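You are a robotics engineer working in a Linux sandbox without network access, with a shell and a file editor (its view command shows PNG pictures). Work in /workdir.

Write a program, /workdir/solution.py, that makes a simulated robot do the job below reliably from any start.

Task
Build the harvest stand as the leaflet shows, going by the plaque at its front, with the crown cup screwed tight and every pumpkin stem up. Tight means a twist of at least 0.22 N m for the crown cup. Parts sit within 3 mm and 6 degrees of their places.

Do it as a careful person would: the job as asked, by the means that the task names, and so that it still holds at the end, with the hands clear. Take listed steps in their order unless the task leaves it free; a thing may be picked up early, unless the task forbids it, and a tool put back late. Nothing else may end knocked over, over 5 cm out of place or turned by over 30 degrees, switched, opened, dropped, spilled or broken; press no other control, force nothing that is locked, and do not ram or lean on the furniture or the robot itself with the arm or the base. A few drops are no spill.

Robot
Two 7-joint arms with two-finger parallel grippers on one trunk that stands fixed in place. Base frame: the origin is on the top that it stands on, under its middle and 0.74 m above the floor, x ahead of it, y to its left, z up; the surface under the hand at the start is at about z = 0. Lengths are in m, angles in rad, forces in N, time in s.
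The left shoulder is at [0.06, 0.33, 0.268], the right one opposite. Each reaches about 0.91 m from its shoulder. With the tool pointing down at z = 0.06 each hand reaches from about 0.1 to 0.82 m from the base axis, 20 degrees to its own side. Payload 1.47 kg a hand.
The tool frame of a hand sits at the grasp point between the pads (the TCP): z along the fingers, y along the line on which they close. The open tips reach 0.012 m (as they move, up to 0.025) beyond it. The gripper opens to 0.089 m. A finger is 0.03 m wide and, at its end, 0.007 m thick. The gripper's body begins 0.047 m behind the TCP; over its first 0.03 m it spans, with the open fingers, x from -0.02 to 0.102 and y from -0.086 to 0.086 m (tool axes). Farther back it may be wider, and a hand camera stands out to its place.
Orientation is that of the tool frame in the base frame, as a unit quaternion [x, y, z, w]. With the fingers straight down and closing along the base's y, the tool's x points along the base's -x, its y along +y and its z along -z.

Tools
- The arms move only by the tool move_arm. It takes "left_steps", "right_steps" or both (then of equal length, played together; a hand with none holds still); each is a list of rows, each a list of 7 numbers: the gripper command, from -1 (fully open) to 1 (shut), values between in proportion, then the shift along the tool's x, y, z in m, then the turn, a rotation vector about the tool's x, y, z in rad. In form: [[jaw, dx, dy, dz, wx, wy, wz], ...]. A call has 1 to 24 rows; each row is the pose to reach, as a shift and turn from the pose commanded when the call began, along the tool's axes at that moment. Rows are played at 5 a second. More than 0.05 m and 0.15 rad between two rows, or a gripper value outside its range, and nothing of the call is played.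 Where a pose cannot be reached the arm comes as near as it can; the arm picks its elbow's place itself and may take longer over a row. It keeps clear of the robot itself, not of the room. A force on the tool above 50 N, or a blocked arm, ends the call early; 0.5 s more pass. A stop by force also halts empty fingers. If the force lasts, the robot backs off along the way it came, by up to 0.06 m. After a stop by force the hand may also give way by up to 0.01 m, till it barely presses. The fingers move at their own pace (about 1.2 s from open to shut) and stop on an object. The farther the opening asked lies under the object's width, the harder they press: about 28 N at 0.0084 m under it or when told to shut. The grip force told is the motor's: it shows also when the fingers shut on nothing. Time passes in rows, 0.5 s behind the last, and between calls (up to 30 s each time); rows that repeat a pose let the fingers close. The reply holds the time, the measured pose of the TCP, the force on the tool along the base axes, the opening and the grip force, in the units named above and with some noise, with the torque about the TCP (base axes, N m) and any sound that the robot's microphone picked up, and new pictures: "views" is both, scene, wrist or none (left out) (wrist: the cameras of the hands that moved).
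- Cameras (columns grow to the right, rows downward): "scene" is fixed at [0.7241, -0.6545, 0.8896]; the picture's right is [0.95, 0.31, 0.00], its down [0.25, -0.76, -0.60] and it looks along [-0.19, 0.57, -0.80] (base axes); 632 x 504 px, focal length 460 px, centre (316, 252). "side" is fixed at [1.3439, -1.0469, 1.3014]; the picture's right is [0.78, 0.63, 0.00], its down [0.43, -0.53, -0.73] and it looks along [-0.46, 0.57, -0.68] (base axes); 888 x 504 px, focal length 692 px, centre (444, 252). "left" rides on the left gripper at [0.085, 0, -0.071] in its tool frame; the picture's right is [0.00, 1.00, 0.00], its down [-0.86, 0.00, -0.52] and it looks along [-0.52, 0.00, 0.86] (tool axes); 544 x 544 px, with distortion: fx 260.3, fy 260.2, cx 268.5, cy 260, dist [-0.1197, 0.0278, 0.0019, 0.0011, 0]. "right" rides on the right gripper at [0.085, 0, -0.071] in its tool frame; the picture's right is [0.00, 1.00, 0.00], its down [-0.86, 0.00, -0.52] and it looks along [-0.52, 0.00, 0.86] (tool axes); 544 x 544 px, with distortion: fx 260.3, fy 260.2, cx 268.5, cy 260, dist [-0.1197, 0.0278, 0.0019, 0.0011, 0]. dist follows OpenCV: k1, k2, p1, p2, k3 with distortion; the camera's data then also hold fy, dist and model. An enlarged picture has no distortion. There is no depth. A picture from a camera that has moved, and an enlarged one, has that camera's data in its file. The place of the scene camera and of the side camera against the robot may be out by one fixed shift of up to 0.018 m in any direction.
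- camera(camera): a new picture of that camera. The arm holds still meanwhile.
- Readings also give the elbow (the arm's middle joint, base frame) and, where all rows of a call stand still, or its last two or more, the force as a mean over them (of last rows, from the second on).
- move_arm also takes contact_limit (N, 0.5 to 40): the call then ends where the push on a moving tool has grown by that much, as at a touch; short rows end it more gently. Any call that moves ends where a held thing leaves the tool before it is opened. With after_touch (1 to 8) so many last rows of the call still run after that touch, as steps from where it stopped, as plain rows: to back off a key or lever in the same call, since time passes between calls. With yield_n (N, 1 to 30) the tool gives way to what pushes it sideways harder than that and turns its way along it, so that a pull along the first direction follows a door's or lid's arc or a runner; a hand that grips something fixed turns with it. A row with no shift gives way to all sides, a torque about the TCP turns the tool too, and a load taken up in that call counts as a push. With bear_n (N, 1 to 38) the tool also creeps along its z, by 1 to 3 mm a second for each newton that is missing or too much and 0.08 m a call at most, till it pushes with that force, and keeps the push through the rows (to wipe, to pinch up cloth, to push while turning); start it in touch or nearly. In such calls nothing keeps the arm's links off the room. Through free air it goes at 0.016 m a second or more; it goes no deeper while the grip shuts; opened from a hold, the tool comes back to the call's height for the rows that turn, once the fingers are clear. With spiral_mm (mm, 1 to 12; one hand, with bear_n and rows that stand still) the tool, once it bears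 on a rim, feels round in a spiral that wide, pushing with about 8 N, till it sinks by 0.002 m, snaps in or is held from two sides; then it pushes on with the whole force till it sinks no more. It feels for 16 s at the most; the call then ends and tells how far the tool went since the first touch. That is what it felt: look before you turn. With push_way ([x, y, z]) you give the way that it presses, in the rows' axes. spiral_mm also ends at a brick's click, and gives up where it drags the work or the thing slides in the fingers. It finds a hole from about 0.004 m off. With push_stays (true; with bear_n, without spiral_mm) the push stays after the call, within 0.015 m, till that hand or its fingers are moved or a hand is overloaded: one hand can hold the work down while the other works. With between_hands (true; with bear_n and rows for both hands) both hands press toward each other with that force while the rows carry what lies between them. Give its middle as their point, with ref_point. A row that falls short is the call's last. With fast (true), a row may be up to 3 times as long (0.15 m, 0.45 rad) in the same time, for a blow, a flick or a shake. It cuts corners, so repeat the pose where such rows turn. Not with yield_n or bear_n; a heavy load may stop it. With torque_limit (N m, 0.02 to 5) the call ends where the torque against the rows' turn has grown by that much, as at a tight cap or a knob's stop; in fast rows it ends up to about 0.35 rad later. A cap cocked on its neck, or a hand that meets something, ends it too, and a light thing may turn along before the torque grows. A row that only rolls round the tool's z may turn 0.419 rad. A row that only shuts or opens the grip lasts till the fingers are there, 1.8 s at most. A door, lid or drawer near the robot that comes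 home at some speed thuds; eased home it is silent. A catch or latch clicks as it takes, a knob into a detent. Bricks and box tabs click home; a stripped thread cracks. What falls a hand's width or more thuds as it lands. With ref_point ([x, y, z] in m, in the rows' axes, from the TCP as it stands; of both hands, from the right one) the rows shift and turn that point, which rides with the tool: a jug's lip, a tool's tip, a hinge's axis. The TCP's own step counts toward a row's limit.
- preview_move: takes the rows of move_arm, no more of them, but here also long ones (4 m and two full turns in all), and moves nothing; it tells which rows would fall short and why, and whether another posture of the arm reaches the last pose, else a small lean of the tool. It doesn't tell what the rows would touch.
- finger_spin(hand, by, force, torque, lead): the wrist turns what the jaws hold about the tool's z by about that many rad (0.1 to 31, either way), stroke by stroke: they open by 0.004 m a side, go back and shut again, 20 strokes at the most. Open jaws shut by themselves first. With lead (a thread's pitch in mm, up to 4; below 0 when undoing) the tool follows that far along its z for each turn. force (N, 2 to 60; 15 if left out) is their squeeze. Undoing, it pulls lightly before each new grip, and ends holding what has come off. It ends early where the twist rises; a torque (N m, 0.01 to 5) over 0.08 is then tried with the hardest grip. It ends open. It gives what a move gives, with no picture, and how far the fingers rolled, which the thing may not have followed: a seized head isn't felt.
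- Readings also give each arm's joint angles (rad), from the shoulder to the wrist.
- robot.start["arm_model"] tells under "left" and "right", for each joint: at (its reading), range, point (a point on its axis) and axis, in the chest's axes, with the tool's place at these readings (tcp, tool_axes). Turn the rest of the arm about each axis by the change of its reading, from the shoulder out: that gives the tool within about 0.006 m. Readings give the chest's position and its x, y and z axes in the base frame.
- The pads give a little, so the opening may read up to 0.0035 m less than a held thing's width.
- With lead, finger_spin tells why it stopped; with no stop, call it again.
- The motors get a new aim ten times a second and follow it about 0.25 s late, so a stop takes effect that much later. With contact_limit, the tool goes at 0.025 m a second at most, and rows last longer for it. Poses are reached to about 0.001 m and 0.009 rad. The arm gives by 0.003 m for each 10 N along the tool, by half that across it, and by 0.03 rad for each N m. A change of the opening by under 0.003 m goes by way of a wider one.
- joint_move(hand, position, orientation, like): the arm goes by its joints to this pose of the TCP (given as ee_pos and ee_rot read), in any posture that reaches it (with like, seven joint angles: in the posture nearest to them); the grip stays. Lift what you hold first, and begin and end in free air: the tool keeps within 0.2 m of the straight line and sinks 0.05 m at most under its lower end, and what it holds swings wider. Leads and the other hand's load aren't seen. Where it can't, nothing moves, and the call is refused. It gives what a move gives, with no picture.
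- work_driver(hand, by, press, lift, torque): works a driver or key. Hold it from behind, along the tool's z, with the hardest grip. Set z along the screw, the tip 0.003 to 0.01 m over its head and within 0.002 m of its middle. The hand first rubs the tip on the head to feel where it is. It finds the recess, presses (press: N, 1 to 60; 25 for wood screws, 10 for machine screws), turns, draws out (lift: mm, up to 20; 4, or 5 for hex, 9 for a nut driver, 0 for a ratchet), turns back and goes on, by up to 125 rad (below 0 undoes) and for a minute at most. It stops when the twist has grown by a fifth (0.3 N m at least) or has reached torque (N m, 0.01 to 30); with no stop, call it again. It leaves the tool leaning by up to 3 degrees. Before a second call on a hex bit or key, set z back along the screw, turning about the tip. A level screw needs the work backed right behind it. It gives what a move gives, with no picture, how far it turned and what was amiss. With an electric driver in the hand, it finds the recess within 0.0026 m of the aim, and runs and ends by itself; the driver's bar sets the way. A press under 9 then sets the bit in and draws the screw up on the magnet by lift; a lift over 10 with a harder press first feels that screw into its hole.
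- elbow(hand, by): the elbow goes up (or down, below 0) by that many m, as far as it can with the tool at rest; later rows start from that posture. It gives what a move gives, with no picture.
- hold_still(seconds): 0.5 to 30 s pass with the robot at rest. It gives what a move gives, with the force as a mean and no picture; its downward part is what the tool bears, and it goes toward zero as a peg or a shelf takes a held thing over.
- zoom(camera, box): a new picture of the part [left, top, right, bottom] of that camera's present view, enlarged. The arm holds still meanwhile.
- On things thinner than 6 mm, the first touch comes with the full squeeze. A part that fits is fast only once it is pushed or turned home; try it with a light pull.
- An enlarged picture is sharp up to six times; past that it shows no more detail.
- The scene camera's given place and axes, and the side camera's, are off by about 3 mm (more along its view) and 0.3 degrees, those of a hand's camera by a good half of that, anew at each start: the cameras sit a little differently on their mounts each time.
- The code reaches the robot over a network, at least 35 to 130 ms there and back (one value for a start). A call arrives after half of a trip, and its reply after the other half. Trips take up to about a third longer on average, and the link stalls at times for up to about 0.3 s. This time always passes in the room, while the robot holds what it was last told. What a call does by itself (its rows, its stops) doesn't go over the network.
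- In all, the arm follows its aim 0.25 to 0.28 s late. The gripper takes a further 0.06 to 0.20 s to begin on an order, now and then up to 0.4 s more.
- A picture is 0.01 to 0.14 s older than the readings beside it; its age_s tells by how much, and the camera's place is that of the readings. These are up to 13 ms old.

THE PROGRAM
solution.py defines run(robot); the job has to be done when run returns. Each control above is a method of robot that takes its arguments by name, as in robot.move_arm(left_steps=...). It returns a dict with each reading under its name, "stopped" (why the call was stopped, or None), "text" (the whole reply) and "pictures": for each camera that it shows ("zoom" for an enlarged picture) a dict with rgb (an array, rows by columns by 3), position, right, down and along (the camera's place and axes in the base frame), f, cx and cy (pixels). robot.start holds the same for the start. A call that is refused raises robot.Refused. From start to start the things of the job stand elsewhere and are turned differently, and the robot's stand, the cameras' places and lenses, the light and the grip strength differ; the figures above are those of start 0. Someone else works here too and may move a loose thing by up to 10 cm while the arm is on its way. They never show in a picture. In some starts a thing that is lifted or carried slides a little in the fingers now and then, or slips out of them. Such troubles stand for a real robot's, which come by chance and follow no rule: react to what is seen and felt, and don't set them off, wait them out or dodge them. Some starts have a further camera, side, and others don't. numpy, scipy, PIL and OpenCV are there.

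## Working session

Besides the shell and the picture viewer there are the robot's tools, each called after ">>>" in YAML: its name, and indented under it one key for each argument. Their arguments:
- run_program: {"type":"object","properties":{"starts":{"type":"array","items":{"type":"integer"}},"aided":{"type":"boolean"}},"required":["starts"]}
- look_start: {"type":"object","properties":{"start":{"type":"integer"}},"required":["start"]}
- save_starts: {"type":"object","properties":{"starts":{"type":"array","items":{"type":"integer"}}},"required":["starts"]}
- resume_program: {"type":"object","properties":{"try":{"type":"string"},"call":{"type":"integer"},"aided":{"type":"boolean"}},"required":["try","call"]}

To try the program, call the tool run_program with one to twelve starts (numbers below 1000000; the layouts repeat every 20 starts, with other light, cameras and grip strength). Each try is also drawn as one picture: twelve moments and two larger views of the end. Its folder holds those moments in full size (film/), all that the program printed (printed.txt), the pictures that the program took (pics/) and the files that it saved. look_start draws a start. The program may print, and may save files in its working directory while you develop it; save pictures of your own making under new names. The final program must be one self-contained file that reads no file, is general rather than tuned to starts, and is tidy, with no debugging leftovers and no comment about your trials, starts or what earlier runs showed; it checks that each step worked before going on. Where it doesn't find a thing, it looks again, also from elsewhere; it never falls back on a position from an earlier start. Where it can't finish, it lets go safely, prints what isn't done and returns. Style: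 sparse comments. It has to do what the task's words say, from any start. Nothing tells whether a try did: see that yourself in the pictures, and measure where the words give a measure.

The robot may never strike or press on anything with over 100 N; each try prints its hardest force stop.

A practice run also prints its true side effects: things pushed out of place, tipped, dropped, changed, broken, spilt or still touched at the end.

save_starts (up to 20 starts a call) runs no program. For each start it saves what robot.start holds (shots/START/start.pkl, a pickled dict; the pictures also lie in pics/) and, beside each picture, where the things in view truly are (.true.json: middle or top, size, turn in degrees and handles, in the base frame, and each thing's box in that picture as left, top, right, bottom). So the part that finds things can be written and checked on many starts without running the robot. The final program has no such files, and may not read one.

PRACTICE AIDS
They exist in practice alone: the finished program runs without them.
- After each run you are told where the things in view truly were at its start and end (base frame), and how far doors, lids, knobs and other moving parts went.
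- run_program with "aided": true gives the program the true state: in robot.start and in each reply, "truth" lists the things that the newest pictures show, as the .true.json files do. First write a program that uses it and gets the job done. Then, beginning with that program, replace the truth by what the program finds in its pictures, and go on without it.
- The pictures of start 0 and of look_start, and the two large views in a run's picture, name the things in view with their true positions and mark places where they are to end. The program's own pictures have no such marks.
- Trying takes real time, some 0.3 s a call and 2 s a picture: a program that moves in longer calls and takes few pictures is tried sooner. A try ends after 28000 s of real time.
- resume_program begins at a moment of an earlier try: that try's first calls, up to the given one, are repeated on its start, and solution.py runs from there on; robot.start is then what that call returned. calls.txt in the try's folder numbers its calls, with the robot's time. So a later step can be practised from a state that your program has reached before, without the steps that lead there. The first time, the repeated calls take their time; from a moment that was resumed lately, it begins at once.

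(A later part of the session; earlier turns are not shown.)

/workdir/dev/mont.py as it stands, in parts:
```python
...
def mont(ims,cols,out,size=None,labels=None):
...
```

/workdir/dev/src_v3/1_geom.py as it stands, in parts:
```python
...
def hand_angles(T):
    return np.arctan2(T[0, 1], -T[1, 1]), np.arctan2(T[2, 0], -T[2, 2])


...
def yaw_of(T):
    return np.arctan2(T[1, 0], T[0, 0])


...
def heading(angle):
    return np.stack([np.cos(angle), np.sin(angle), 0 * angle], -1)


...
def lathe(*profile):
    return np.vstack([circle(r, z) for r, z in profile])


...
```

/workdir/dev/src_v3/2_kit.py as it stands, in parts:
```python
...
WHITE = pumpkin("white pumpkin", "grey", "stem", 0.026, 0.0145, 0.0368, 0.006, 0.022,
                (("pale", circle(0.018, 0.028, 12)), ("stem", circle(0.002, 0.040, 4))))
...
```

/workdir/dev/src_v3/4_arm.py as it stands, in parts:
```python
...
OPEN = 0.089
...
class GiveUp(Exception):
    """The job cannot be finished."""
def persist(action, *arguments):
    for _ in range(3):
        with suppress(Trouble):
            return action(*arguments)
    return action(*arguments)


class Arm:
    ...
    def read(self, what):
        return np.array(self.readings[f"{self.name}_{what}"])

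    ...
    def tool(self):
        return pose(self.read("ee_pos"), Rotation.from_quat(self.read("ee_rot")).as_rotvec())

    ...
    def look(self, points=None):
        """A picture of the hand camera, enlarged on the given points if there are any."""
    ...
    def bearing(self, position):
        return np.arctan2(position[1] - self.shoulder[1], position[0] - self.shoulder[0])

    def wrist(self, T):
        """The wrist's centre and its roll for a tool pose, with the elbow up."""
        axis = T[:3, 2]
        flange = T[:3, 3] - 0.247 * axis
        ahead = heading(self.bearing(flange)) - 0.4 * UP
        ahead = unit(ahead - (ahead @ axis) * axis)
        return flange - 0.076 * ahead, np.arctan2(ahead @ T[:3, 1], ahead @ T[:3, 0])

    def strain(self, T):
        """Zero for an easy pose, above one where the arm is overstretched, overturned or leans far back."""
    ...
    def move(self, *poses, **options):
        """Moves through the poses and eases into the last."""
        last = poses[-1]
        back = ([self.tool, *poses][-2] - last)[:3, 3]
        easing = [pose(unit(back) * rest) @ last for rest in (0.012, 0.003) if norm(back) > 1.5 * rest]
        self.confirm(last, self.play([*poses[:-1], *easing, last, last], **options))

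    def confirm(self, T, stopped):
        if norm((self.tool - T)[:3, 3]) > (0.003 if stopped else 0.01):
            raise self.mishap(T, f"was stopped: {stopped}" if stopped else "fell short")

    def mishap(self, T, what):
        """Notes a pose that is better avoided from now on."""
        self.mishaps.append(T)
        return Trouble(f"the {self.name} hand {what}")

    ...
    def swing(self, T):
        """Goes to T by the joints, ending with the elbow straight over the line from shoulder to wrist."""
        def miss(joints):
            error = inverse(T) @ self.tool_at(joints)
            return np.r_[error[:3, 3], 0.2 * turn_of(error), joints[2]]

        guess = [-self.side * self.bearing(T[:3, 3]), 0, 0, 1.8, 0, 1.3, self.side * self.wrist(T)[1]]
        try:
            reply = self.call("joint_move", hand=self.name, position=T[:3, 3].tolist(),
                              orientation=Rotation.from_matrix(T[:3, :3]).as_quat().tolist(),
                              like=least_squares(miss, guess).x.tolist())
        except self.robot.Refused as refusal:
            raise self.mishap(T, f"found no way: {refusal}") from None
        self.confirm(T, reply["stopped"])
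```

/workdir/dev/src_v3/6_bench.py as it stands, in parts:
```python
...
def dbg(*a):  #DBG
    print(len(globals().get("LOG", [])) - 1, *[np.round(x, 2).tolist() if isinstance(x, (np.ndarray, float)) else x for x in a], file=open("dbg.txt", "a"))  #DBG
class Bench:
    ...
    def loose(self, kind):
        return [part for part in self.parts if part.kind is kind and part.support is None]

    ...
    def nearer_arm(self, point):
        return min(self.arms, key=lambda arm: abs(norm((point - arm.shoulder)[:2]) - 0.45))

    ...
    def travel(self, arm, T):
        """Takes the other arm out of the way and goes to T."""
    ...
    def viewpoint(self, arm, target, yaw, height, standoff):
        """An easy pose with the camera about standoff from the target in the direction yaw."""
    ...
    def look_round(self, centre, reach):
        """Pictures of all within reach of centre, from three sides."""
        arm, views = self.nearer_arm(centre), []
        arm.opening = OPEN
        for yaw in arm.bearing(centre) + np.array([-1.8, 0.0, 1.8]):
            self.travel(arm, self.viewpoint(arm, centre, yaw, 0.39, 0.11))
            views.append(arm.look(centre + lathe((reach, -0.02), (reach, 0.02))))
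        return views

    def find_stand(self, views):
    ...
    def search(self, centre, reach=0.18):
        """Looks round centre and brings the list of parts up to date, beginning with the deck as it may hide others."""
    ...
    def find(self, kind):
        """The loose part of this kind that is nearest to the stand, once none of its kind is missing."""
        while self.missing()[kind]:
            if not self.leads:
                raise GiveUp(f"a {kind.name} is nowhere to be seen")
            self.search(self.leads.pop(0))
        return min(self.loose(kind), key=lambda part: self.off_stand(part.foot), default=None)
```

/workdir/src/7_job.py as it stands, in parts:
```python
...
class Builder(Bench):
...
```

>>> run_program:
  starts: [60,61,62,63,64,65,66,72,73,77]

```text
start 60: the program ran to its end; ended at 948 s after 583 calls; force stops 0; side effects: none; picture: runs/030_start60/film.png
truly, at the start (base frame, m): stand base middle [0.475, -0.045, 0.103], turned 90.0 degrees; thumb pot middle [0.586, -0.462, 0.031], turned 94.0 degrees; thyme plug middle [0.497, -0.467, 0.049], turned 94.0 degrees; baby pumpkin middle [0.397, -0.474, 0.029], turned 94.0 degrees; thumb pot middle [0.58, -0.367, 0.031], turned 94.0 degrees; thyme plug middle [0.491, -0.372, 0.049], turned 94.0 degrees; baby pumpkin middle [0.391, -0.379, 0.029], turned 134.0 degrees; thumb pot middle [0.574, -0.272, 0.031], turned 94.0 degrees; thyme plug middle [0.485, -0.278, 0.049], turned 94.0 degrees; baby pumpkin middle [0.385, -0.284, 0.029], turned 174.0 degrees; long spacer middle [0.347, 0.382, 0.056], turned 90.0 degrees; short spacer middle [0.417, 0.382, 0.033], turned 90.0 degrees; round deck middle [0.404, 0.242, 0.02], turned 90.0 degrees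; candle cup middle [0.522, 0.157, 0.019], turned 90.0 degrees; beeswax candle middle [0.522, 0.305, 0.031], turned 90.0 degrees; candle cup middle [0.522, 0.232, 0.019], turned 90.0 degrees
truly, at the end (base frame, m): stand base middle [0.473, -0.044, 0.103], turned 86.0 degrees; thumb pot middle [0.51, -0.12, 0.047], turned 81.0 degrees; thyme plug middle [0.51, -0.12, 0.07], turned 89.0 degrees; baby pumpkin middle [0.426, -0.115, 0.045], turned -40.0 degrees; thumb pot middle [0.388, -0.039, 0.047], turned 150.0 degrees; thyme plug middle [0.388, -0.04, 0.07], turned 161.0 degrees; baby pumpkin middle [0.435, 0.033, 0.045], turned 172.0 degrees; thumb pot middle [0.52, 0.027, 0.047], turned 140.0 degrees; thyme plug middle [0.521, 0.027, 0.07], turned 70.0 degrees; baby pumpkin middle [0.557, -0.049, 0.045], turned -128.0 degrees; long spacer middle [0.473, -0.044, 0.071], turned 177.0 degrees; short spacer middle [0.473, -0.044, 0.168], turned 87.0 degrees; round deck middle [0.473, -0.044, 0.131], turned 177.0 degrees; candle cup middle [0.476, 0.009, 0.138], turned -21.0 degrees; beeswax candle middle [0.475, 0.009, 0.154], turned 67.0 degrees; candle cup middle [0.47, -0.098, 0.138], turned 48.0 degrees
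The stand is built: the crown cup bore 0.39 N m, and the loose parts sit within 1.4 mm of their places.

start 61: the program ran to its end; ended at 612 s after 374 calls; force stops 0; side effects: none; picture: runs/030_start61/film.png
truly, at the start (base frame, m): stand base middle [0.458, -0.035, 0.103], turned 136.0 degrees; thumb pot middle [0.827, -0.27, 0.031], turned 134.0 degrees; thyme plug middle [0.763, -0.332, 0.049], turned 134.0 degrees; baby pumpkin middle [0.691, -0.402, 0.029], turned 134.0 degrees; thumb pot middle [0.761, -0.202, 0.031], turned 134.0 degrees; thyme plug middle [0.697, -0.264, 0.049], turned 134.0 degrees; baby pumpkin middle [0.625, -0.333, 0.029], turned 174.0 degrees; thumb pot middle [0.696, -0.133, 0.031], turned 134.0 degrees; thyme plug middle [0.631, -0.195, 0.049], turned 134.0 degrees; baby pumpkin middle [0.559, -0.265, 0.029], turned -146.0 degrees; long spacer middle [0.06, 0.152, 0.056], turned 135.0 degrees; short spacer middle [0.11, 0.202, 0.033], turned 135.0 degrees; round deck middle [0.199, 0.093, 0.02], turned 135.0 degrees; candle cup middle [0.343, 0.117, 0.019], turned 135.0 degrees; beeswax candle middle [0.238, 0.221, 0.031], turned 135.0 degrees; candle cup middle [0.29, 0.17, 0.019], turned 135.0 degrees
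truly, at the end (base frame, m): stand base middle [0.458, -0.035, 0.103], turned 136.0 degrees; thumb pot middle [0.541, -0.056, 0.047], turned -170.0 degrees; thyme plug middle [0.726, -0.151, 0.028], turned -136.0 degrees; baby pumpkin middle [0.691, -0.402, 0.029], turned 134.0 degrees; thumb pot middle [0.399, -0.096, 0.047], turned -9.0 degrees; thyme plug middle [0.398, -0.097, 0.07], turned -64.0 degrees; baby pumpkin middle [0.625, -0.333, 0.029], turned 174.0 degrees; thumb pot middle [0.435, 0.047, 0.047], turned 109.0 degrees; thyme plug middle [0.435, 0.048, 0.07], turned -167.0 degrees; baby pumpkin middle [0.559, -0.265, 0.029], turned -146.0 degrees; long spacer middle [0.06, 0.152, 0.056], turned 135.0 degrees; short spacer middle [0.11, 0.202, 0.033], turned 135.0 degrees; round deck middle [0.199, 0.093, 0.02], turned 135.0 degrees; candle cup middle [0.343, 0.117, 0.019], turned 135.0 degrees; beeswax candle middle [0.238, 0.221, 0.031], turned 135.0 degrees; candle cup middle [0.29, 0.17, 0.019], turned 135.0 degrees
the right hand is empty; trying again
the right hand is empty; trying again
the right hand found no way: it found no way there; nothing moved; trying again
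the right hand found no way: it found no way there; nothing moved; trying again
the right hand found no way: it found no way there; nothing moved; trying again
the right hand found no way: it found no way there; nothing moved; trying again
the right hand found no way: it found no way there; nothing moved; trying again
the right hand found no way: it found no way there; nothing moved; trying again
Stopping, as a thyme plug is nowhere to be seen. Not in place: thyme plug, white pumpkin, white pumpkin, white pumpkin, long spacer, round deck, candle cup, candle cup, candle, candle, orange pumpkin, orange pumpkin, short spacer, crown cup, orange pumpkin.

start 62: the program ran to its end; ended at 923 s after 591 calls; force stops 0; side effects: none; picture: runs/030_start62/film.png
truly, at the start (base frame, m): stand base middle [0.487, -0.04, 0.103], turned 90.0 degrees; thumb pot middle [0.594, -0.448, 0.031], turned 95.0 degrees; thyme plug middle [0.505, -0.456, 0.049], turned 95.0 degrees; baby pumpkin middle [0.405, -0.465, 0.029], turned 95.0 degrees; thumb pot middle [0.585, -0.354, 0.031], turned 95.0 degrees; thyme plug middle [0.496, -0.361, 0.049], turned 95.0 degrees; baby pumpkin middle [0.396, -0.371, 0.029], turned 135.0 degrees; thumb pot middle [0.577, -0.259, 0.031], turned 95.0 degrees; thyme plug middle [0.488, -0.267, 0.049], turned 95.0 degrees; baby pumpkin middle [0.388, -0.276, 0.029], turned 175.0 degrees; long spacer middle [0.346, 0.364, 0.056], turned 90.0 degrees; short spacer middle [0.416, 0.364, 0.033], turned 90.0 degrees; round deck middle [0.403, 0.224, 0.02], turned 90.0 degrees; candle cup middle [0.521, 0.139, 0.019], turned 90.0 degrees; beeswax candle middle [0.521, 0.287, 0.031], turned 90.0 degrees; candle cup middle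 [0.521, 0.214, 0.019], turned 90.0 degrees
truly, at the end (base frame, m): stand base middle [0.487, -0.04, 0.103], turned 90.0 degrees; thumb pot middle [0.529, -0.113, 0.047], turned 85.0 degrees; thyme plug middle [0.53, -0.112, 0.07], turned 64.0 degrees; baby pumpkin middle [0.445, -0.114, 0.045], turned -5.0 degrees; thumb pot middle [0.402, -0.041, 0.047], turned 155.0 degrees; thyme plug middle [0.402, -0.04, 0.07], turned 165.0 degrees; baby pumpkin middle [0.443, 0.032, 0.045], turned -145.0 degrees; thumb pot middle [0.529, 0.034, 0.047], turned 85.0 degrees; thyme plug middle [0.529, 0.035, 0.07], turned 85.0 degrees; baby pumpkin middle [0.571, -0.039, 0.045], turned -144.0 degrees; long spacer middle [0.488, -0.04, 0.071], turned -179.0 degrees; short spacer middle [0.487, -0.041, 0.168], turned 91.0 degrees; round deck middle [0.487, -0.041, 0.131], turned -179.0 degrees; candle cup middle [0.487, 0.014, 0.138], turned 68.0 degrees; beeswax candle middle [0.487, 0.014, 0.154], turned 70.0 degrees; candle cup middle [0.488, -0.094, 0.138], turned 51.0 degrees
The stand is built: the crown cup bore 0.49 N m, and the loose parts sit within 1.7 mm of their places.

start 63: the program ran to its end; ended at 1041 s after 528 calls; force stops 0; side effects: none; picture: runs/030_start63/film.png
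truly, at the start (base frame, m): stand base middle [0.507, -0.046, 0.103], turned 89.0 degrees; thumb pot middle [0.604, -0.439, 0.031], turned 93.0 degrees; thyme plug middle [0.515, -0.444, 0.049], turned 93.0 degrees; baby pumpkin middle [0.414, -0.45, 0.029], turned 93.0 degrees; thumb pot middle [0.599, -0.345, 0.031], turned 93.0 degrees; thyme plug middle [0.509, -0.349, 0.049], turned 93.0 degrees; baby pumpkin middle [0.409, -0.355, 0.029], turned 133.0 degrees; thumb pot middle [0.593, -0.25, 0.031], turned 93.0 degrees; thyme plug middle [0.504, -0.254, 0.049], turned 93.0 degrees; baby pumpkin middle [0.404, -0.26, 0.029], turned 173.0 degrees; long spacer middle [0.354, 0.368, 0.056], turned 90.0 degrees; short spacer middle [0.424, 0.367, 0.033], turned 90.0 degrees; round deck middle [0.411, 0.227, 0.02], turned 90.0 degrees; candle cup middle [0.528, 0.142, 0.019], turned 90.0 degrees; beeswax candle middle [0.529, 0.29, 0.031], turned 90.0 degrees; candle cup middle [0.529, 0.217, 0.019], turned 90.0 degrees
truly, at the end (base frame, m): stand base middle [0.507, -0.046, 0.103], turned 89.0 degrees; thumb pot middle [0.547, -0.12, 0.047], turned 83.0 degrees; thyme plug middle [0.515, -0.444, 0.049], turned 93.0 degrees; baby pumpkin middle [0.414, -0.45, 0.029], turned 93.0 degrees; thumb pot middle [0.421, -0.045, 0.047], turned 152.0 degrees; thyme plug middle [0.575, -0.168, 0.021], turned -54.0 degrees; baby pumpkin middle [0.409, -0.355, 0.029], turned 133.0 degrees; thumb pot middle [0.55, 0.027, 0.047], turned 82.0 degrees; thyme plug middle [0.55, 0.026, 0.07], turned 74.0 degrees; baby pumpkin middle [0.404, -0.26, 0.029], turned 173.0 degrees; long spacer middle [0.354, 0.368, 0.056], turned 90.0 degrees; short spacer middle [0.424, 0.367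, 0.033], turned 90.0 degrees; round deck middle [0.411, 0.227, 0.02], turned 90.0 degrees; candle cup middle [0.528, 0.142, 0.019], turned 90.0 degrees; beeswax candle middle [0.529, 0.29, 0.031], turned 90.0 degrees; candle cup middle [0.529, 0.217, 0.019], turned 90.0 degrees
the right hand is empty; trying again
the right hand met something; trying again
the right hand met something; trying again
the right hand met something; trying again
the right hand met something; trying again
the right hand met something; trying again
the right hand met something; trying again
the right hand met something; trying again
the right hand met something; trying again
the right hand met something; trying again
the right hand met something; trying again
the right hand met something; trying again
the right hand met something; trying again
the right hand met something; trying again
the left hand met something; trying again
Stopping, as the thyme plug could not be set in its place. Not in place: thyme plug, thyme plug, white pumpkin, white pumpkin, white pumpkin, long spacer, round deck, candle cup, candle cup, candle, candle, orange pumpkin, orange pumpkin, short spacer, crown cup, orange pumpkin.

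start 64: the program ran to its end; ended at 1003 s after 619 calls; force stops 0; side effects: none; picture: runs/030_start64/film.png
truly, at the start (base frame, m): stand base middle [0.482, -0.047, 0.103], turned 91.0 degrees; thumb pot middle [0.582, -0.43, 0.031], turned 92.0 degrees; thyme plug middle [0.493, -0.433, 0.049], turned 92.0 degrees; baby pumpkin middle [0.393, -0.437, 0.029], turned 92.0 degrees; thumb pot middle [0.579, -0.335, 0.031], turned 92.0 degrees; thyme plug middle [0.49, -0.338, 0.049], turned 92.0 degrees; baby pumpkin middle [0.389, -0.342, 0.029], turned 132.0 degrees; thumb pot middle [0.575, -0.24, 0.031], turned 92.0 degrees; thyme plug middle [0.486, -0.243, 0.049], turned 92.0 degrees; baby pumpkin middle [0.386, -0.247, 0.029], turned 172.0 degrees; long spacer middle [0.368, 0.377, 0.056], turned 86.0 degrees; short spacer middle [0.438, 0.372, 0.033], turned 86.0 degrees; round deck middle [0.414, 0.233, 0.02], turned 86.0 degrees; candle cup middle [0.526, 0.14, 0.019], turned 86.0 degrees; beeswax candle middle [0.537, 0.287, 0.031], turned 86.0 degrees; candle cup middle [0.531, 0.215, 0.019], turned 86.0 degrees
truly, at the end (base frame, m): stand base middle [0.482, -0.047, 0.103], turned 91.0 degrees; thumb pot middle [0.525, -0.12, 0.047], turned 83.0 degrees; thyme plug middle [0.527, -0.119, 0.07], turned 83.0 degrees; baby pumpkin middle [0.44, -0.12, 0.045], turned 62.0 degrees; thumb pot middle [0.396, -0.049, 0.047], turned 143.0 degrees; thyme plug middle [0.397, -0.048, 0.07], turned 163.0 degrees; baby pumpkin middle [0.44, 0.025, 0.045], turned -138.0 degrees; thumb pot middle [0.523, 0.027, 0.047], turned 83.0 degrees; thyme plug middle [0.523, 0.029, 0.07], turned 145.0 degrees; baby pumpkin middle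 [0.565, -0.045, 0.045], turned -72.0 degrees; long spacer middle [0.482, -0.047, 0.071], turned -179.0 degrees; short spacer middle [0.482, -0.046, 0.168], turned 91.0 degrees; round deck middle [0.482, -0.047, 0.131], turned -180.0 degrees; candle cup middle [0.482, 0.008, 0.138], turned 66.0 degrees; beeswax candle middle [0.483, 0.008, 0.154], turned 66.0 degrees; candle cup middle [0.483, -0.101, 0.138], turned 56.0 degrees
the white pumpkin is not where it was; trying again
The stand is built: the crown cup bore 0.31 N m, and the loose parts sit within 2.0 mm of their places.

start 65: the program ran to its end; ended at 1005 s after 646 calls; force stops 0; side effects: none; picture: runs/030_start65/film.png
truly, at the start (base frame, m): stand base middle [0.49, -0.045, 0.103], turned 88.0 degrees; thumb pot middle [0.593, -0.436, 0.031], turned 92.0 degrees; thyme plug middle [0.504, -0.439, 0.049], turned 92.0 degrees; baby pumpkin middle [0.403, -0.442, 0.029], turned 92.0 degrees; thumb pot middle [0.59, -0.341, 0.031], turned 92.0 degrees; thyme plug middle [0.501, -0.344, 0.049], turned 92.0 degrees; baby pumpkin middle [0.401, -0.347, 0.029], turned 132.0 degrees; thumb pot middle [0.588, -0.246, 0.031], turned 92.0 degrees; thyme plug middle [0.499, -0.249, 0.049], turned 92.0 degrees; baby pumpkin middle [0.398, -0.251, 0.029], turned 172.0 degrees; long spacer middle [0.351, 0.363, 0.056], turned 93.0 degrees; short spacer middle [0.421, 0.366, 0.033], turned 93.0 degrees; round deck middle [0.414, 0.225, 0.02], turned 93.0 degrees; candle cup middle [0.536, 0.146, 0.019], turned 93.0 degrees; beeswax candle middle [0.529, 0.293, 0.031], turned 93.0 degrees; candle cup middle [0.533, 0.221, 0.019], turned 93.0 degrees
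truly, at the end (base frame, m): stand base middle [0.49, -0.045, 0.103], turned 89.0 degrees; thumb pot middle [0.53, -0.119, 0.047], turned 80.0 degrees; thyme plug middle [0.532, -0.119, 0.07], turned 82.0 degrees; baby pumpkin middle [0.446, -0.116, 0.045], turned -10.0 degrees; thumb pot middle [0.404, -0.043, 0.047], turned 131.0 degrees; thyme plug middle [0.405, -0.042, 0.07], turned 167.0 degrees; baby pumpkin middle [0.45, 0.03, 0.045], turned -140.0 degrees; thumb pot middle [0.534, 0.028, 0.047], turned 80.0 degrees; thyme plug middle [0.536, 0.028, 0.07], turned 79.0 degrees; baby pumpkin middle [0.574, -0.048, 0.045], turned 140.0 degrees; long spacer middle [0.491, -0.045, 0.071], turned 178.0 degrees; short spacer middle [0.49, -0.045, 0.168], turned 89.0 degrees; round deck middle [0.491, -0.046, 0.131], turned 178.0 degrees; candle cup middle [0.492, 0.01, 0.138], turned -27.0 degrees; beeswax candle middle [0.492, 0.01, 0.154], turned 41.0 degrees; candle cup middle [0.489, -0.099, 0.138], turned 53.0 degrees
The stand is built: the crown cup bore 0.45 N m, and the loose parts sit within 1.8 mm of their places.

start 66: the program ran to its end; ended at 960 s after 639 calls; force stops 0; side effects: none; picture: runs/030_start66/film.png
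truly, at the start (base frame, m): stand base middle [0.503, -0.048, 0.103], turned 88.0 degrees; thumb pot middle [0.588, -0.482, 0.031], turned 87.0 degrees; thyme plug middle [0.499, -0.476, 0.049], turned 87.0 degrees; baby pumpkin middle [0.398, -0.471, 0.029], turned 87.0 degrees; thumb pot middle [0.593, -0.387, 0.031], turned 87.0 degrees; thyme plug middle [0.504, -0.381, 0.049], turned 87.0 degrees; baby pumpkin middle [0.404, -0.376, 0.029], turned 127.0 degrees; thumb pot middle [0.599, -0.292, 0.031], turned 87.0 degrees; thyme plug middle [0.51, -0.286, 0.049], turned 87.0 degrees; baby pumpkin middle [0.41, -0.28, 0.029], turned 167.0 degrees; long spacer middle [0.346, 0.379, 0.056], turned 91.0 degrees; short spacer middle [0.416, 0.381, 0.033], turned 91.0 degrees; round deck middle [0.406, 0.24, 0.02], turned 91.0 degrees; candle cup middle [0.526, 0.158, 0.019], turned 91.0 degrees; beeswax candle middle [0.522, 0.306, 0.031], turned 91.0 degrees; candle cup middle [0.524, 0.233, 0.019], turned 91.0 degrees
truly, at the end (base frame, m): stand base middle [0.503, -0.047, 0.103], turned 88.0 degrees; thumb pot middle [0.543, -0.122, 0.047], turned 82.0 degrees; thyme plug middle [0.545, -0.12, 0.07], turned 84.0 degrees; baby pumpkin middle [0.459, -0.12, 0.045], turned -56.0 degrees; thumb pot middle [0.417, -0.045, 0.047], turned 154.0 degrees; thyme plug middle [0.418, -0.044, 0.07], turned 166.0 degrees; baby pumpkin middle [0.463, 0.028, 0.045], turned 166.0 degrees; thumb pot middle [0.547, 0.024, 0.047], turned 86.0 degrees; thyme plug middle [0.549, 0.025, 0.07], turned 74.0 degrees; baby pumpkin middle [0.587, -0.051, 0.045], turned -123.0 degrees; long spacer middle [0.503, -0.048, 0.071], turned 178.0 degrees; short spacer middle [0.503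, -0.048, 0.168], turned 88.0 degrees; round deck middle [0.503, -0.047, 0.131], turned 178.0 degrees; candle cup middle [0.504, 0.008, 0.138], turned 65.0 degrees; beeswax candle middle [0.504, 0.009, 0.154], turned 65.0 degrees; candle cup middle [0.5, -0.101, 0.138], turned 61.0 degrees
the candle is not where it was; trying again
The stand is built: the crown cup bore 0.31 N m, and the loose parts sit within 1.9 mm of their places.

start 72: the program ran to its end; ended at 941 s after 594 calls; force stops 0; side effects: none; picture: runs/030_start72/film.png
truly, at the start (base frame, m): stand base middle [0.492, -0.045, 0.103], turned 91.0 degrees; thumb pot middle [0.603, -0.428, 0.031], turned 93.0 degrees; thyme plug middle [0.514, -0.432, 0.049], turned 93.0 degrees; baby pumpkin middle [0.413, -0.438, 0.029], turned 93.0 degrees; thumb pot middle [0.598, -0.334, 0.031], turned 93.0 degrees; thyme plug middle [0.509, -0.337, 0.049], turned 93.0 degrees; baby pumpkin middle [0.409, -0.342, 0.029], turned 133.0 degrees; thumb pot middle [0.594, -0.239, 0.031], turned 93.0 degrees; thyme plug middle [0.505, -0.242, 0.049], turned 93.0 degrees; baby pumpkin middle [0.405, -0.247, 0.029], turned 173.0 degrees; long spacer middle [0.347, 0.364, 0.056], turned 93.0 degrees; short spacer middle [0.417, 0.368, 0.033], turned 93.0 degrees; round deck middle [0.412, 0.228, 0.02], turned 93.0 degrees; candle cup middle [0.534, 0.149, 0.019], turned 93.0 degrees; beeswax candle middle [0.526, 0.297, 0.031], turned 93.0 degrees; candle cup middle [0.53, 0.224, 0.019], turned 93.0 degrees
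truly, at the end (base frame, m): stand base middle [0.492, -0.045, 0.103], turned 90.0 degrees; thumb pot middle [0.535, -0.119, 0.047], turned 84.0 degrees; thyme plug middle [0.537, -0.121, 0.07], turned 83.0 degrees; baby pumpkin middle [0.451, -0.12, 0.045], turned -7.0 degrees; thumb pot middle [0.407, -0.047, 0.047], turned 120.0 degrees; thyme plug middle [0.407, -0.046, 0.07], turned 163.0 degrees; baby pumpkin middle [0.449, 0.027, 0.045], turned -138.0 degrees; thumb pot middle [0.534, 0.028, 0.047], turned 83.0 degrees; thyme plug middle [0.534, 0.029, 0.07], turned 143.0 degrees; baby pumpkin middle [0.578, -0.045, 0.045], turned 143.0 degrees; long spacer middle [0.493, -0.045, 0.071], turned -180.0 degrees; short spacer middle [0.492, -0.045, 0.168], turned 90.0 degrees; round deck middle [0.493, -0.045, 0.131], turned -180.0 degrees; candle cup middle [0.492, 0.01, 0.138], turned 63.0 degrees; beeswax candle middle [0.492, 0.009, 0.154], turned 63.0 degrees; candle cup middle [0.493, -0.099, 0.138], turned 53.0 degrees
the thumb pot is not where it was; trying again
The stand is built: the crown cup bore 0.27 N m, and the loose parts sit within 1.4 mm of their places.

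start 73: the program ran to its end; ended at 1227 s after 712 calls; force stops 0; side effects: none; picture: runs/030_start73/film.png
truly, at the start (base frame, m): stand base middle [0.521, -0.038, 0.103], turned 90.0 degrees; thumb pot middle [0.575, -0.467, 0.031], turned 86.0 degrees; thyme plug middle [0.486, -0.462, 0.049], turned 86.0 degrees; baby pumpkin middle [0.385, -0.456, 0.029], turned 86.0 degrees; thumb pot middle [0.58, -0.373, 0.031], turned 86.0 degrees; thyme plug middle [0.491, -0.367, 0.049], turned 86.0 degrees; baby pumpkin middle [0.391, -0.361, 0.029], turned 126.0 degrees; thumb pot middle [0.586, -0.278, 0.031], turned 86.0 degrees; thyme plug middle [0.497, -0.272, 0.049], turned 86.0 degrees; baby pumpkin middle [0.397, -0.266, 0.029], turned 166.0 degrees; long spacer middle [0.35, 0.365, 0.056], turned 90.0 degrees; short spacer middle [0.42, 0.365, 0.033], turned 90.0 degrees; round deck middle [0.407, 0.225, 0.02], turned 90.0 degrees; candle cup middle [0.525, 0.14, 0.019], turned 90.0 degrees; beeswax candle middle [0.525, 0.288, 0.031], turned 90.0 degrees; candle cup middle [0.525, 0.215, 0.019], turned 90.0 degrees
truly, at the end (base frame, m): stand base middle [0.521, -0.038, 0.103], turned 90.0 degrees; thumb pot middle [0.563, -0.113, 0.047], turned 77.0 degrees; thyme plug middle [0.564, -0.111, 0.07], turned 85.0 degrees; baby pumpkin middle [0.477, -0.112, 0.045], turned 56.0 degrees; thumb pot middle [0.435, -0.039, 0.047], turned 106.0 degrees; thyme plug middle [0.435, -0.038, 0.07], turned 167.0 degrees; baby pumpkin middle [0.479, 0.035, 0.045], turned -144.0 degrees; thumb pot middle [0.564, 0.035, 0.047], turned 90.0 degrees; thyme plug middle [0.565, 0.035, 0.07], turned 74.0 degrees; baby pumpkin middle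 [0.606, -0.04, 0.045], turned -173.0 degrees; long spacer middle [0.521, -0.038, 0.071], turned 180.0 degrees; short spacer middle [0.52, -0.038, 0.168], turned 89.0 degrees; round deck middle [0.52, -0.038, 0.131], turned 179.0 degrees; candle cup middle [0.521, 0.016, 0.138], turned -20.0 degrees; beeswax candle middle [0.522, 0.016, 0.154], turned 65.0 degrees; candle cup middle [0.52, -0.092, 0.138], turned 62.0 degrees
the candle is not where it was; trying again
the left hand is empty; trying again
the left hand is empty; trying again
The stand is built: the crown cup bore 0.29 N m, and the loose parts sit within 1.7 mm of their places.

start 77: the program ran to its end; ended at 1124 s after 712 calls; force stops 0; side effects: none; picture: runs/030_start77/film.png
truly, at the start (base frame, m): stand base middle [0.437, -0.045, 0.103], turned 136.0 degrees; thumb pot middle [0.796, -0.233, 0.031], turned 139.0 degrees; thyme plug middle [0.737, -0.3, 0.049], turned 139.0 degrees; baby pumpkin middle [0.672, -0.376, 0.029], turned 139.0 degrees; thumb pot middle [0.724, -0.171, 0.031], turned 139.0 degrees; thyme plug middle [0.665, -0.238, 0.049], turned 139.0 degrees; baby pumpkin middle [0.6, -0.314, 0.029], turned 179.0 degrees; thumb pot middle [0.652, -0.108, 0.031], turned 139.0 degrees; thyme plug middle [0.593, -0.176, 0.049], turned 139.0 degrees; baby pumpkin middle [0.528, -0.252, 0.029], turned -141.0 degrees; long spacer middle [0.06, 0.152, 0.056], turned 135.0 degrees; short spacer middle [0.11, 0.202, 0.033], turned 135.0 degrees; round deck middle [0.199, 0.093, 0.02], turned 135.0 degrees; candle cup middle [0.343, 0.117, 0.019], turned 135.0 degrees; beeswax candle middle [0.238, 0.221, 0.031], turned 135.0 degrees; candle cup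 middle [0.29, 0.17, 0.019], turned 135.0 degrees
truly, at the end (base frame, m): stand base middle [0.437, -0.045, 0.103], turned 136.0 degrees; thumb pot middle [0.52, -0.065, 0.047], turned -175.0 degrees; thyme plug middle [0.518, -0.064, 0.07], turned -127.0 degrees; baby pumpkin middle [0.46, -0.124, 0.045], turned 8.0 degrees; thumb pot middle [0.377, -0.106, 0.047], turned 136.0 degrees; thyme plug middle [0.378, -0.105, 0.07], turned 152.0 degrees; baby pumpkin middle [0.355, -0.024, 0.045], turned -12.0 degrees; thumb pot middle [0.413, 0.038, 0.047], turned -174.0 degrees; thyme plug middle [0.412, 0.039, 0.07], turned -161.0 degrees; baby pumpkin middle [0.495, 0.017, 0.045], turned -90.0 degrees; long spacer middle [0.438, -0.045, 0.071], turned -43.0 degrees; short spacer middle [0.438, -0.044, 0.168], turned -134.0 degrees; round deck middle [0.437, -0.044, 0.131], turned 46.0 degrees; candle cup middle [0.398, -0.006, 0.138], turned 111.0 degrees; beeswax candle middle [0.397, -0.006, 0.154], turned 140.0 degrees; candle cup middle [0.476, -0.081, 0.138], turned 92.0 degrees
the right hand is empty; trying again
The stand is built: the crown cup bore 0.30 N m, and the loose parts sit within 1.6 mm of their places.
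```

```bash
cd /workdir; head -3 runs/030_start61/calls.txt | cut -c1-300; cat dev/mont.py; ls runs/030_start61/pics/*.png | wc -l; cat runs/030_start61/pics/$(ls runs/030_start61/pics | grep json | tail -1)
```

```text
1 2.3 s move_arm
2 4.6 s joint_move
3 5.8 s move_arm
import sys,pickle,cv2,numpy as np
def mont(ims,cols,out,size=None,labels=None):
    o=[]
    for i,a in enumerate(ims):
        a=np.ascontiguousarray(a[:,:,::-1]) if a.ndim==3 else cv2.cvtColor(a,cv2.COLOR_GRAY2BGR)
        if size:
            k=size/max(a.shape[:2]);a=cv2.resize(a,None,fx=k,fy=k,interpolation=cv2.INTER_AREA if k<1 else cv2.INTER_CUBIC)
        cv2.putText(a,str(labels[i] if labels else i),(4,16),0,.5,(0,255,0),1)
        o.append(a)
    H=max(a.shape[0] for a in o);W=max(a.shape[1] for a in o)
    o=[cv2.copyMakeBorder(a,0,H-a.shape[0],0,W-a.shape[1],0) for a in o]
    while len(o)%cols:o.append(o[0]*0)
    cv2.imwrite(out,np.vstack([np.hstack(o[i:i+cols]) for i in range(0,len(o),cols)]))
if __name__=='__main__':
    L=pickle.load(open(sys.argv[1]+'/log.pkl','rb'))
    idx=list(eval(sys.argv[2]))
    mont([L[i]['rgb'] for i in idx],int(sys.argv[3]),'dev/z.jpg',int(sys.argv[4]) if len(sys.argv)>4 else None,[f"{i} {L[i]['tag']}" for i in idx])
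117
{"position": [0.3736, 0.0361, 0.3895], "right": [0.6455, 0.7638, -0.0004], "down": [0.6531, -0.5517, 0.5188], "along": [0.396, -0.3352, -0.8549], "f": 456.4, "cx": 272.9, "cy": 450.9, "age_s": 0.047}
```

View /workdir/runs/030_start61/film.png

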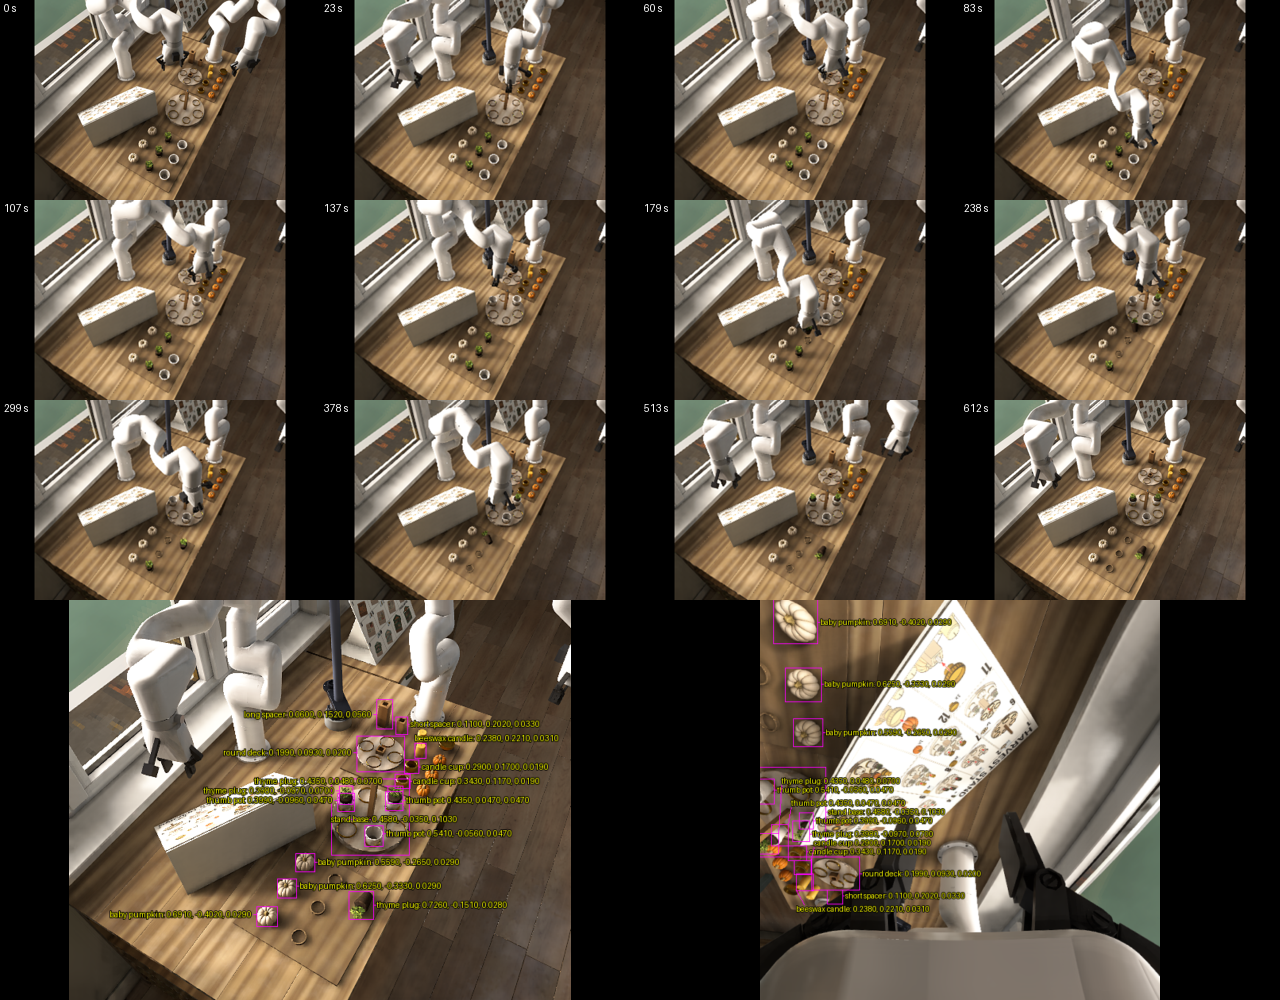

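View /workdir/runs/030_start63/film.png

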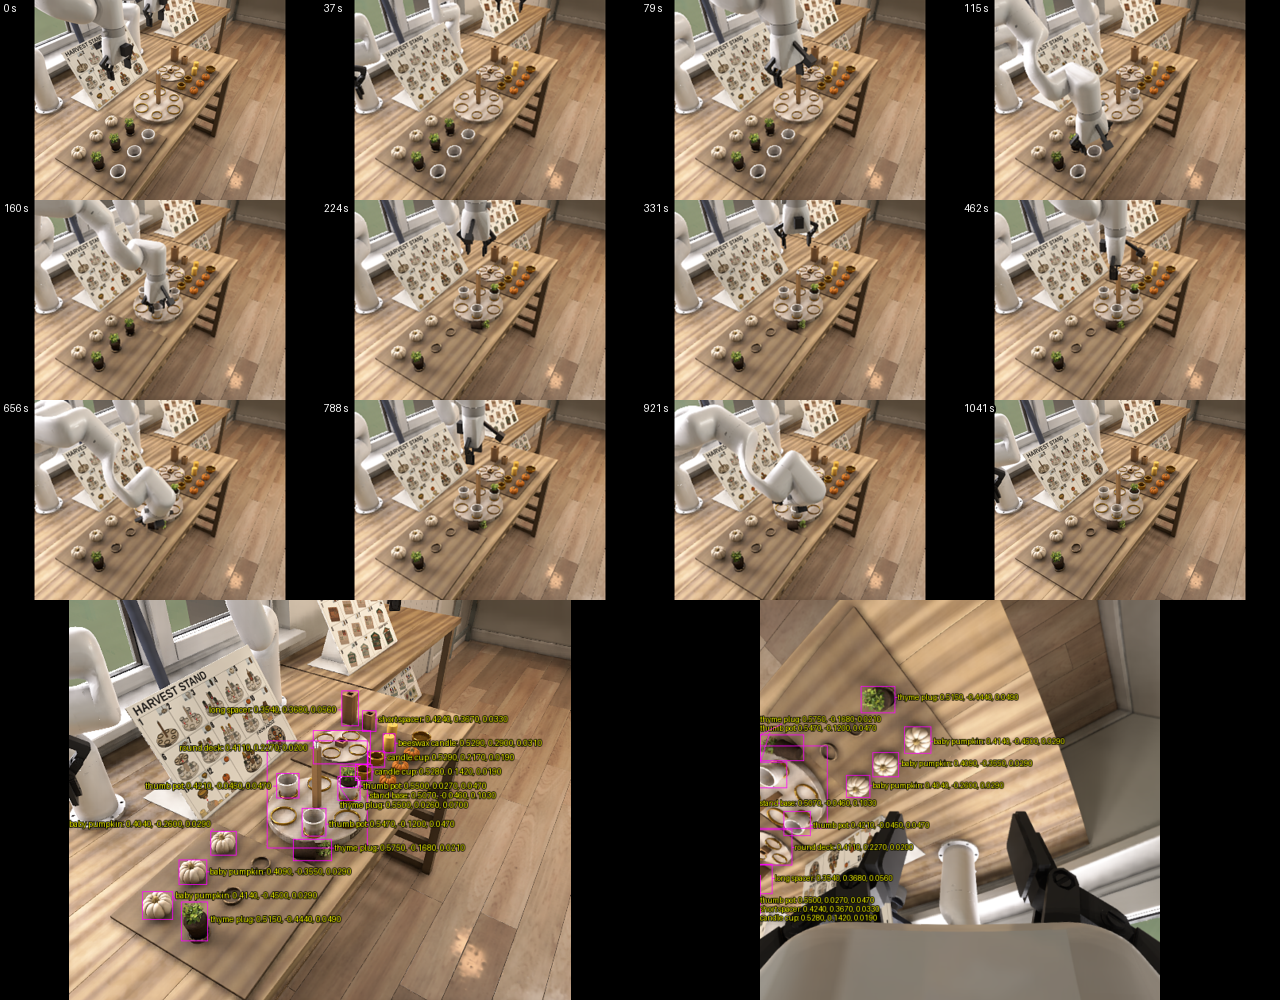

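```bash
cd /workdir && awk '$1>=235{printf "%s:%s%s ",$1,substr($4,1,1),(NF>4?"("$5$6$7$8")":"")}' runs/030_start61/calls.txt; echo; cd dev; cat > fin.py <<'E'
import glob,json,sys,cv2,numpy as np
from mont import mont
d='/workdir/runs/'+sys.argv[1];fs=sorted(glob.glob(d+'/pics/*.png'));fs=fs[int(sys.argv[2]):int(sys.argv[3]) or None]
for f in fs: print(f.split('/')[-1][:3],np.round(json.load(open(f[:-3]+'json'))['position'],2).tolist(),end='; ')
mont([cv2.imread(f)[:,:,::-1] for f in fs],int(sys.argv[4]),'z.jpg',int(sys.argv[5]),[f.split('/')[-1][:3] for f in fs])
E
python3 fin.py 030_start61 -36 0 9 160
```

```text
235:m 236:z 237:j 238:j 239:z 240:m 241:z 242:m 243:m 244:m 245:z 246:m 247:j 248:h 249:m 250:m 251:j 252:j 253:j 254:z 255:j 256:j 257:z 258:j 259:j 260:z 261:j 262:j 263:z 264:j 265:z 266:j 267:z 268:j 269:j 270:m 271:m 272:m 273:m 274:m 275:j 276:j 277:j 278:m 279:m 280:m 281:m 282:h 283:m 284:m 285:j 286:j 287:j 288:j 289:j 290:j 291:j 292:z 293:j 294:z 295:j 296:z 297:j 298:j 299:j 300:j 301:j 302:z 303:j 304:j 305:z 306:j 307:z 308:j 309:z 310:j 311:j 312:j 313:z 314:j 315:j 316:j 317:z 318:j 319:j 320:j 321:z 322:j 323:j 324:j 325:j 326:z 327:j 328:z 329:j 330:z 331:j 332:j 333:j 334:j 335:j 336:j 337:z 338:j 339:z 340:j 341:z 342:j 343:j 344:z 345:j 346:z 347:j 348:z 349:j 350:z 351:j 352:z 353:j 354:z 355:j 356:z 357:j 358:j 359:z 360:j 361:z 362:j 363:z 364:j 365:j 366:j 367:j 368:j 
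271 [0.42, -0.0, 0.25]; 275 [0.82, -0.33, 0.29]; 277 [0.82, -0.33, 0.23]; 281 [0.82, -0.33, 0.18]; 291 [0.6, -0.31, 0.39]; 294 [0.74, -0.15, 0.39]; 297 [0.53, -0.01, 0.39]; 301 [0.61, -0.3, 0.39]; 303 [0.71, -0.18, 0.39]; 305 [0.57, -0.05, 0.39]; 336 [0.45, -0.04, 0.39]; 338 [0.62, -0.02, 0.39]; 340 [0.56, 0.14, 0.39]; 347 [0.63, -0.39, 0.39]; 351 [0.41, -0.23, 0.39]; 353 [0.47, -0.06, 0.39]; 355 [0.3, -0.05, 0.39]; 360 [0.52, -0.61, 0.39]; 364 [0.79, -0.46, 0.39]; 368 [0.59, -0.23, 0.39]; 374 [0.29, 0.11, 0.39]; 376 [0.45, 0.16, 0.39]; 378 [0.37, 0.31, 0.39]; 386 [0.29, -0.02, 0.39]; 388 [0.24, 0.14, 0.39]; 390 [0.09, 0.06, 0.39]; 393 [0.28, 0.13, 0.39]; 395 [0.3, 0.14, 0.39]; 397 [0.3, 0.14, 0.39]; 400 [0.35, 0.13, 0.39]; 402 [0.36, 0.13, 0.39]; 404 [0.32, 0.11, 0.39]; 406 [0.28, 0.16, 0.39]; 410 [0.5, -0.14, 0.39]; 412 [0.55, 0.03, 0.39]; 414 [0.37, 0.04, 0.39]; 
```

View /workdir/dev/z.jpg

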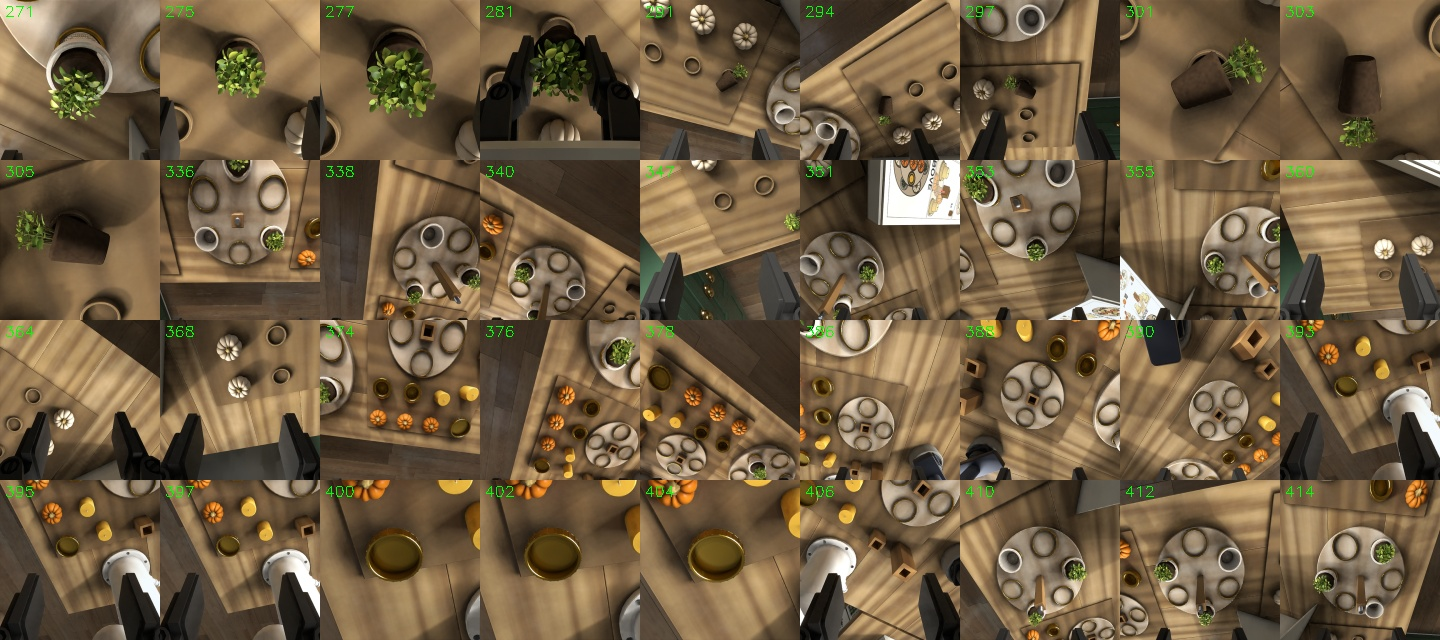

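```bash
cd /workdir && cp -r src dev/src_v4 && cat > dev/e.py <<'E'
def edit(p,*pairs):
    p='/workdir/src/'+p;s=open(p).read()
    for a,b in zip(pairs[::2],pairs[1::2]):
        assert s.count(a)==1,(a,s.count(a));s=s.replace(a,b)
    open(p,'w').write(s)
E
cd dev && python3 - <<'E'
from e import edit
edit('4_arm.py',"""        except self.robot.Refused as refusal:
            raise self.mishap(T, f"found no way: {refusal}") from None
        self.confirm(T, reply["stopped"])
""","""        except self.robot.Refused:
            dbg("REFUSED", self.name, self.tool[:3, 3], np.array(hand_angles(self.tool)), self.read("joint angles"), "to", T[:3, 3], np.array(hand_angles(T)), least_squares(miss, guess).x, float(self.strain(T)))  #DBG
            self.move(T)
        else:
            self.confirm(T, reply["stopped"])
""",'''"""Goes to T by the joints, ending with the elbow straight over the line from shoulder to wrist."""''',
'''"""Goes to T, by the joints if it can, ending with the elbow straight over the line from shoulder to wrist."""''')
edit('6_bench.py',"""        arm, views = self.nearer_arm(centre), []
        arm.opening = OPEN
        for yaw in arm.bearing(centre) + np.array([-1.8, 0.0, 1.8]):
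            self.travel(arm, self.viewpoint(arm, centre, yaw, 0.39, 0.11))
            views.append(arm.look(centre + lathe((reach, -0.02), (reach, 0.02))))
        return views
""","""        def look_from(yaw):
            self.travel(arm, self.viewpoint(arm, centre, yaw, 0.39, 0.11))
            return arm.look(centre + lathe((reach, -0.02), (reach, 0.02)))

        arm = self.nearer_arm(centre)
        arm.opening = OPEN
        return [persist(look_from, arm.bearing(centre) + turn) for turn in (-1.8, 0.0, 1.8)]
""","""            self.search(self.leads.pop(0))
""","""            self.search(self.leads[0])
            del self.leads[0]
""")
E
cat > job6.py <<'E'


_sv=Builder.survey
def _survey(self):
    _sv(self)
    self.spots+=[p.foot+0.19*heading(yaw_of(self.base.pose)) for p in self.loose(WHITE)]
    self.leads.insert(0,self.base.foot)
Builder.survey=_survey
_ns=Builder.next_step
def _next(self):
    s=_ns(self)
    if s.kind is WHITE or s.tries>STOP_AFTER: raise GiveUp('test over')
    return s
Builder.next_step=_next
STOP_AFTER=7
E
cd ..; sh dev/mk.sh dev/job6.py; grep -n hold_still runs/030_start63/calls.txt | head -3
```

```text
178:178 218.2 s hold_still
197:197 268.1 s hold_still
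216:216 315.0 s hold_still
```

>>> resume_program:
  try: "030_start61"
  call: 250

```text
start 61: the program ran to its end; ended at 605 s after 178 calls; force stops 0; side effects: none; picture: runs/031_start61/film.png
truly, at the start (base frame, m): stand base middle [0.458, -0.035, 0.103], turned 136.0 degrees; thumb pot middle [0.827, -0.27, 0.031], turned 134.0 degrees; thyme plug middle [0.763, -0.332, 0.049], turned 134.0 degrees; baby pumpkin middle [0.691, -0.402, 0.029], turned 134.0 degrees; thumb pot middle [0.761, -0.202, 0.031], turned 134.0 degrees; thyme plug middle [0.697, -0.264, 0.049], turned 134.0 degrees; baby pumpkin middle [0.625, -0.333, 0.029], turned 174.0 degrees; thumb pot middle [0.696, -0.133, 0.031], turned 134.0 degrees; thyme plug middle [0.631, -0.195, 0.049], turned 134.0 degrees; baby pumpkin middle [0.559, -0.265, 0.029], turned -146.0 degrees; long spacer middle [0.06, 0.152, 0.056], turned 135.0 degrees; short spacer middle [0.11, 0.202, 0.033], turned 135.0 degrees; round deck middle [0.199, 0.093, 0.02], turned 135.0 degrees; candle cup middle [0.343, 0.117, 0.019], turned 135.0 degrees; beeswax candle middle [0.238, 0.221, 0.031], turned 135.0 degrees; candle cup middle [0.29, 0.17, 0.019], turned 135.0 degrees
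truly, at the end (base frame, m): stand base middle [0.458, -0.035, 0.103], turned 136.0 degrees; thumb pot middle [0.541, -0.056, 0.047], turned -170.0 degrees; thyme plug middle [0.622, -0.196, 0.031], turned 94.0 degrees; baby pumpkin middle [0.691, -0.402, 0.029], turned 134.0 degrees; thumb pot middle [0.399, -0.096, 0.047], turned -9.0 degrees; thyme plug middle [0.398, -0.097, 0.07], turned -64.0 degrees; baby pumpkin middle [0.625, -0.333, 0.029], turned 174.0 degrees; thumb pot middle [0.435, 0.047, 0.047], turned 109.0 degrees; thyme plug middle [0.435, 0.048, 0.07], turned -167.0 degrees; baby pumpkin middle [0.559, -0.265, 0.029], turned -146.0 degrees; long spacer middle [0.06, 0.152, 0.056], turned 135.0 degrees; short spacer middle [0.11, 0.202, 0.033], turned 135.0 degrees; round deck middle [0.199, 0.093, 0.02], turned 135.0 degrees; candle cup middle [0.343, 0.117, 0.019], turned 135.0 degrees; beeswax candle middle [0.238, 0.221, 0.031], turned 135.0 degrees; candle cup middle [0.29, 0.17, 0.019], turned 135.0 degrees
Stopping, as the right hand fell short. Not in place: thyme plug, white pumpkin, white pumpkin, white pumpkin, long spacer, round deck, candle cup, candle cup, candle, candle, orange pumpkin, orange pumpkin, short spacer, crown cup, orange pumpkin.
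real 241 cpu 64
```

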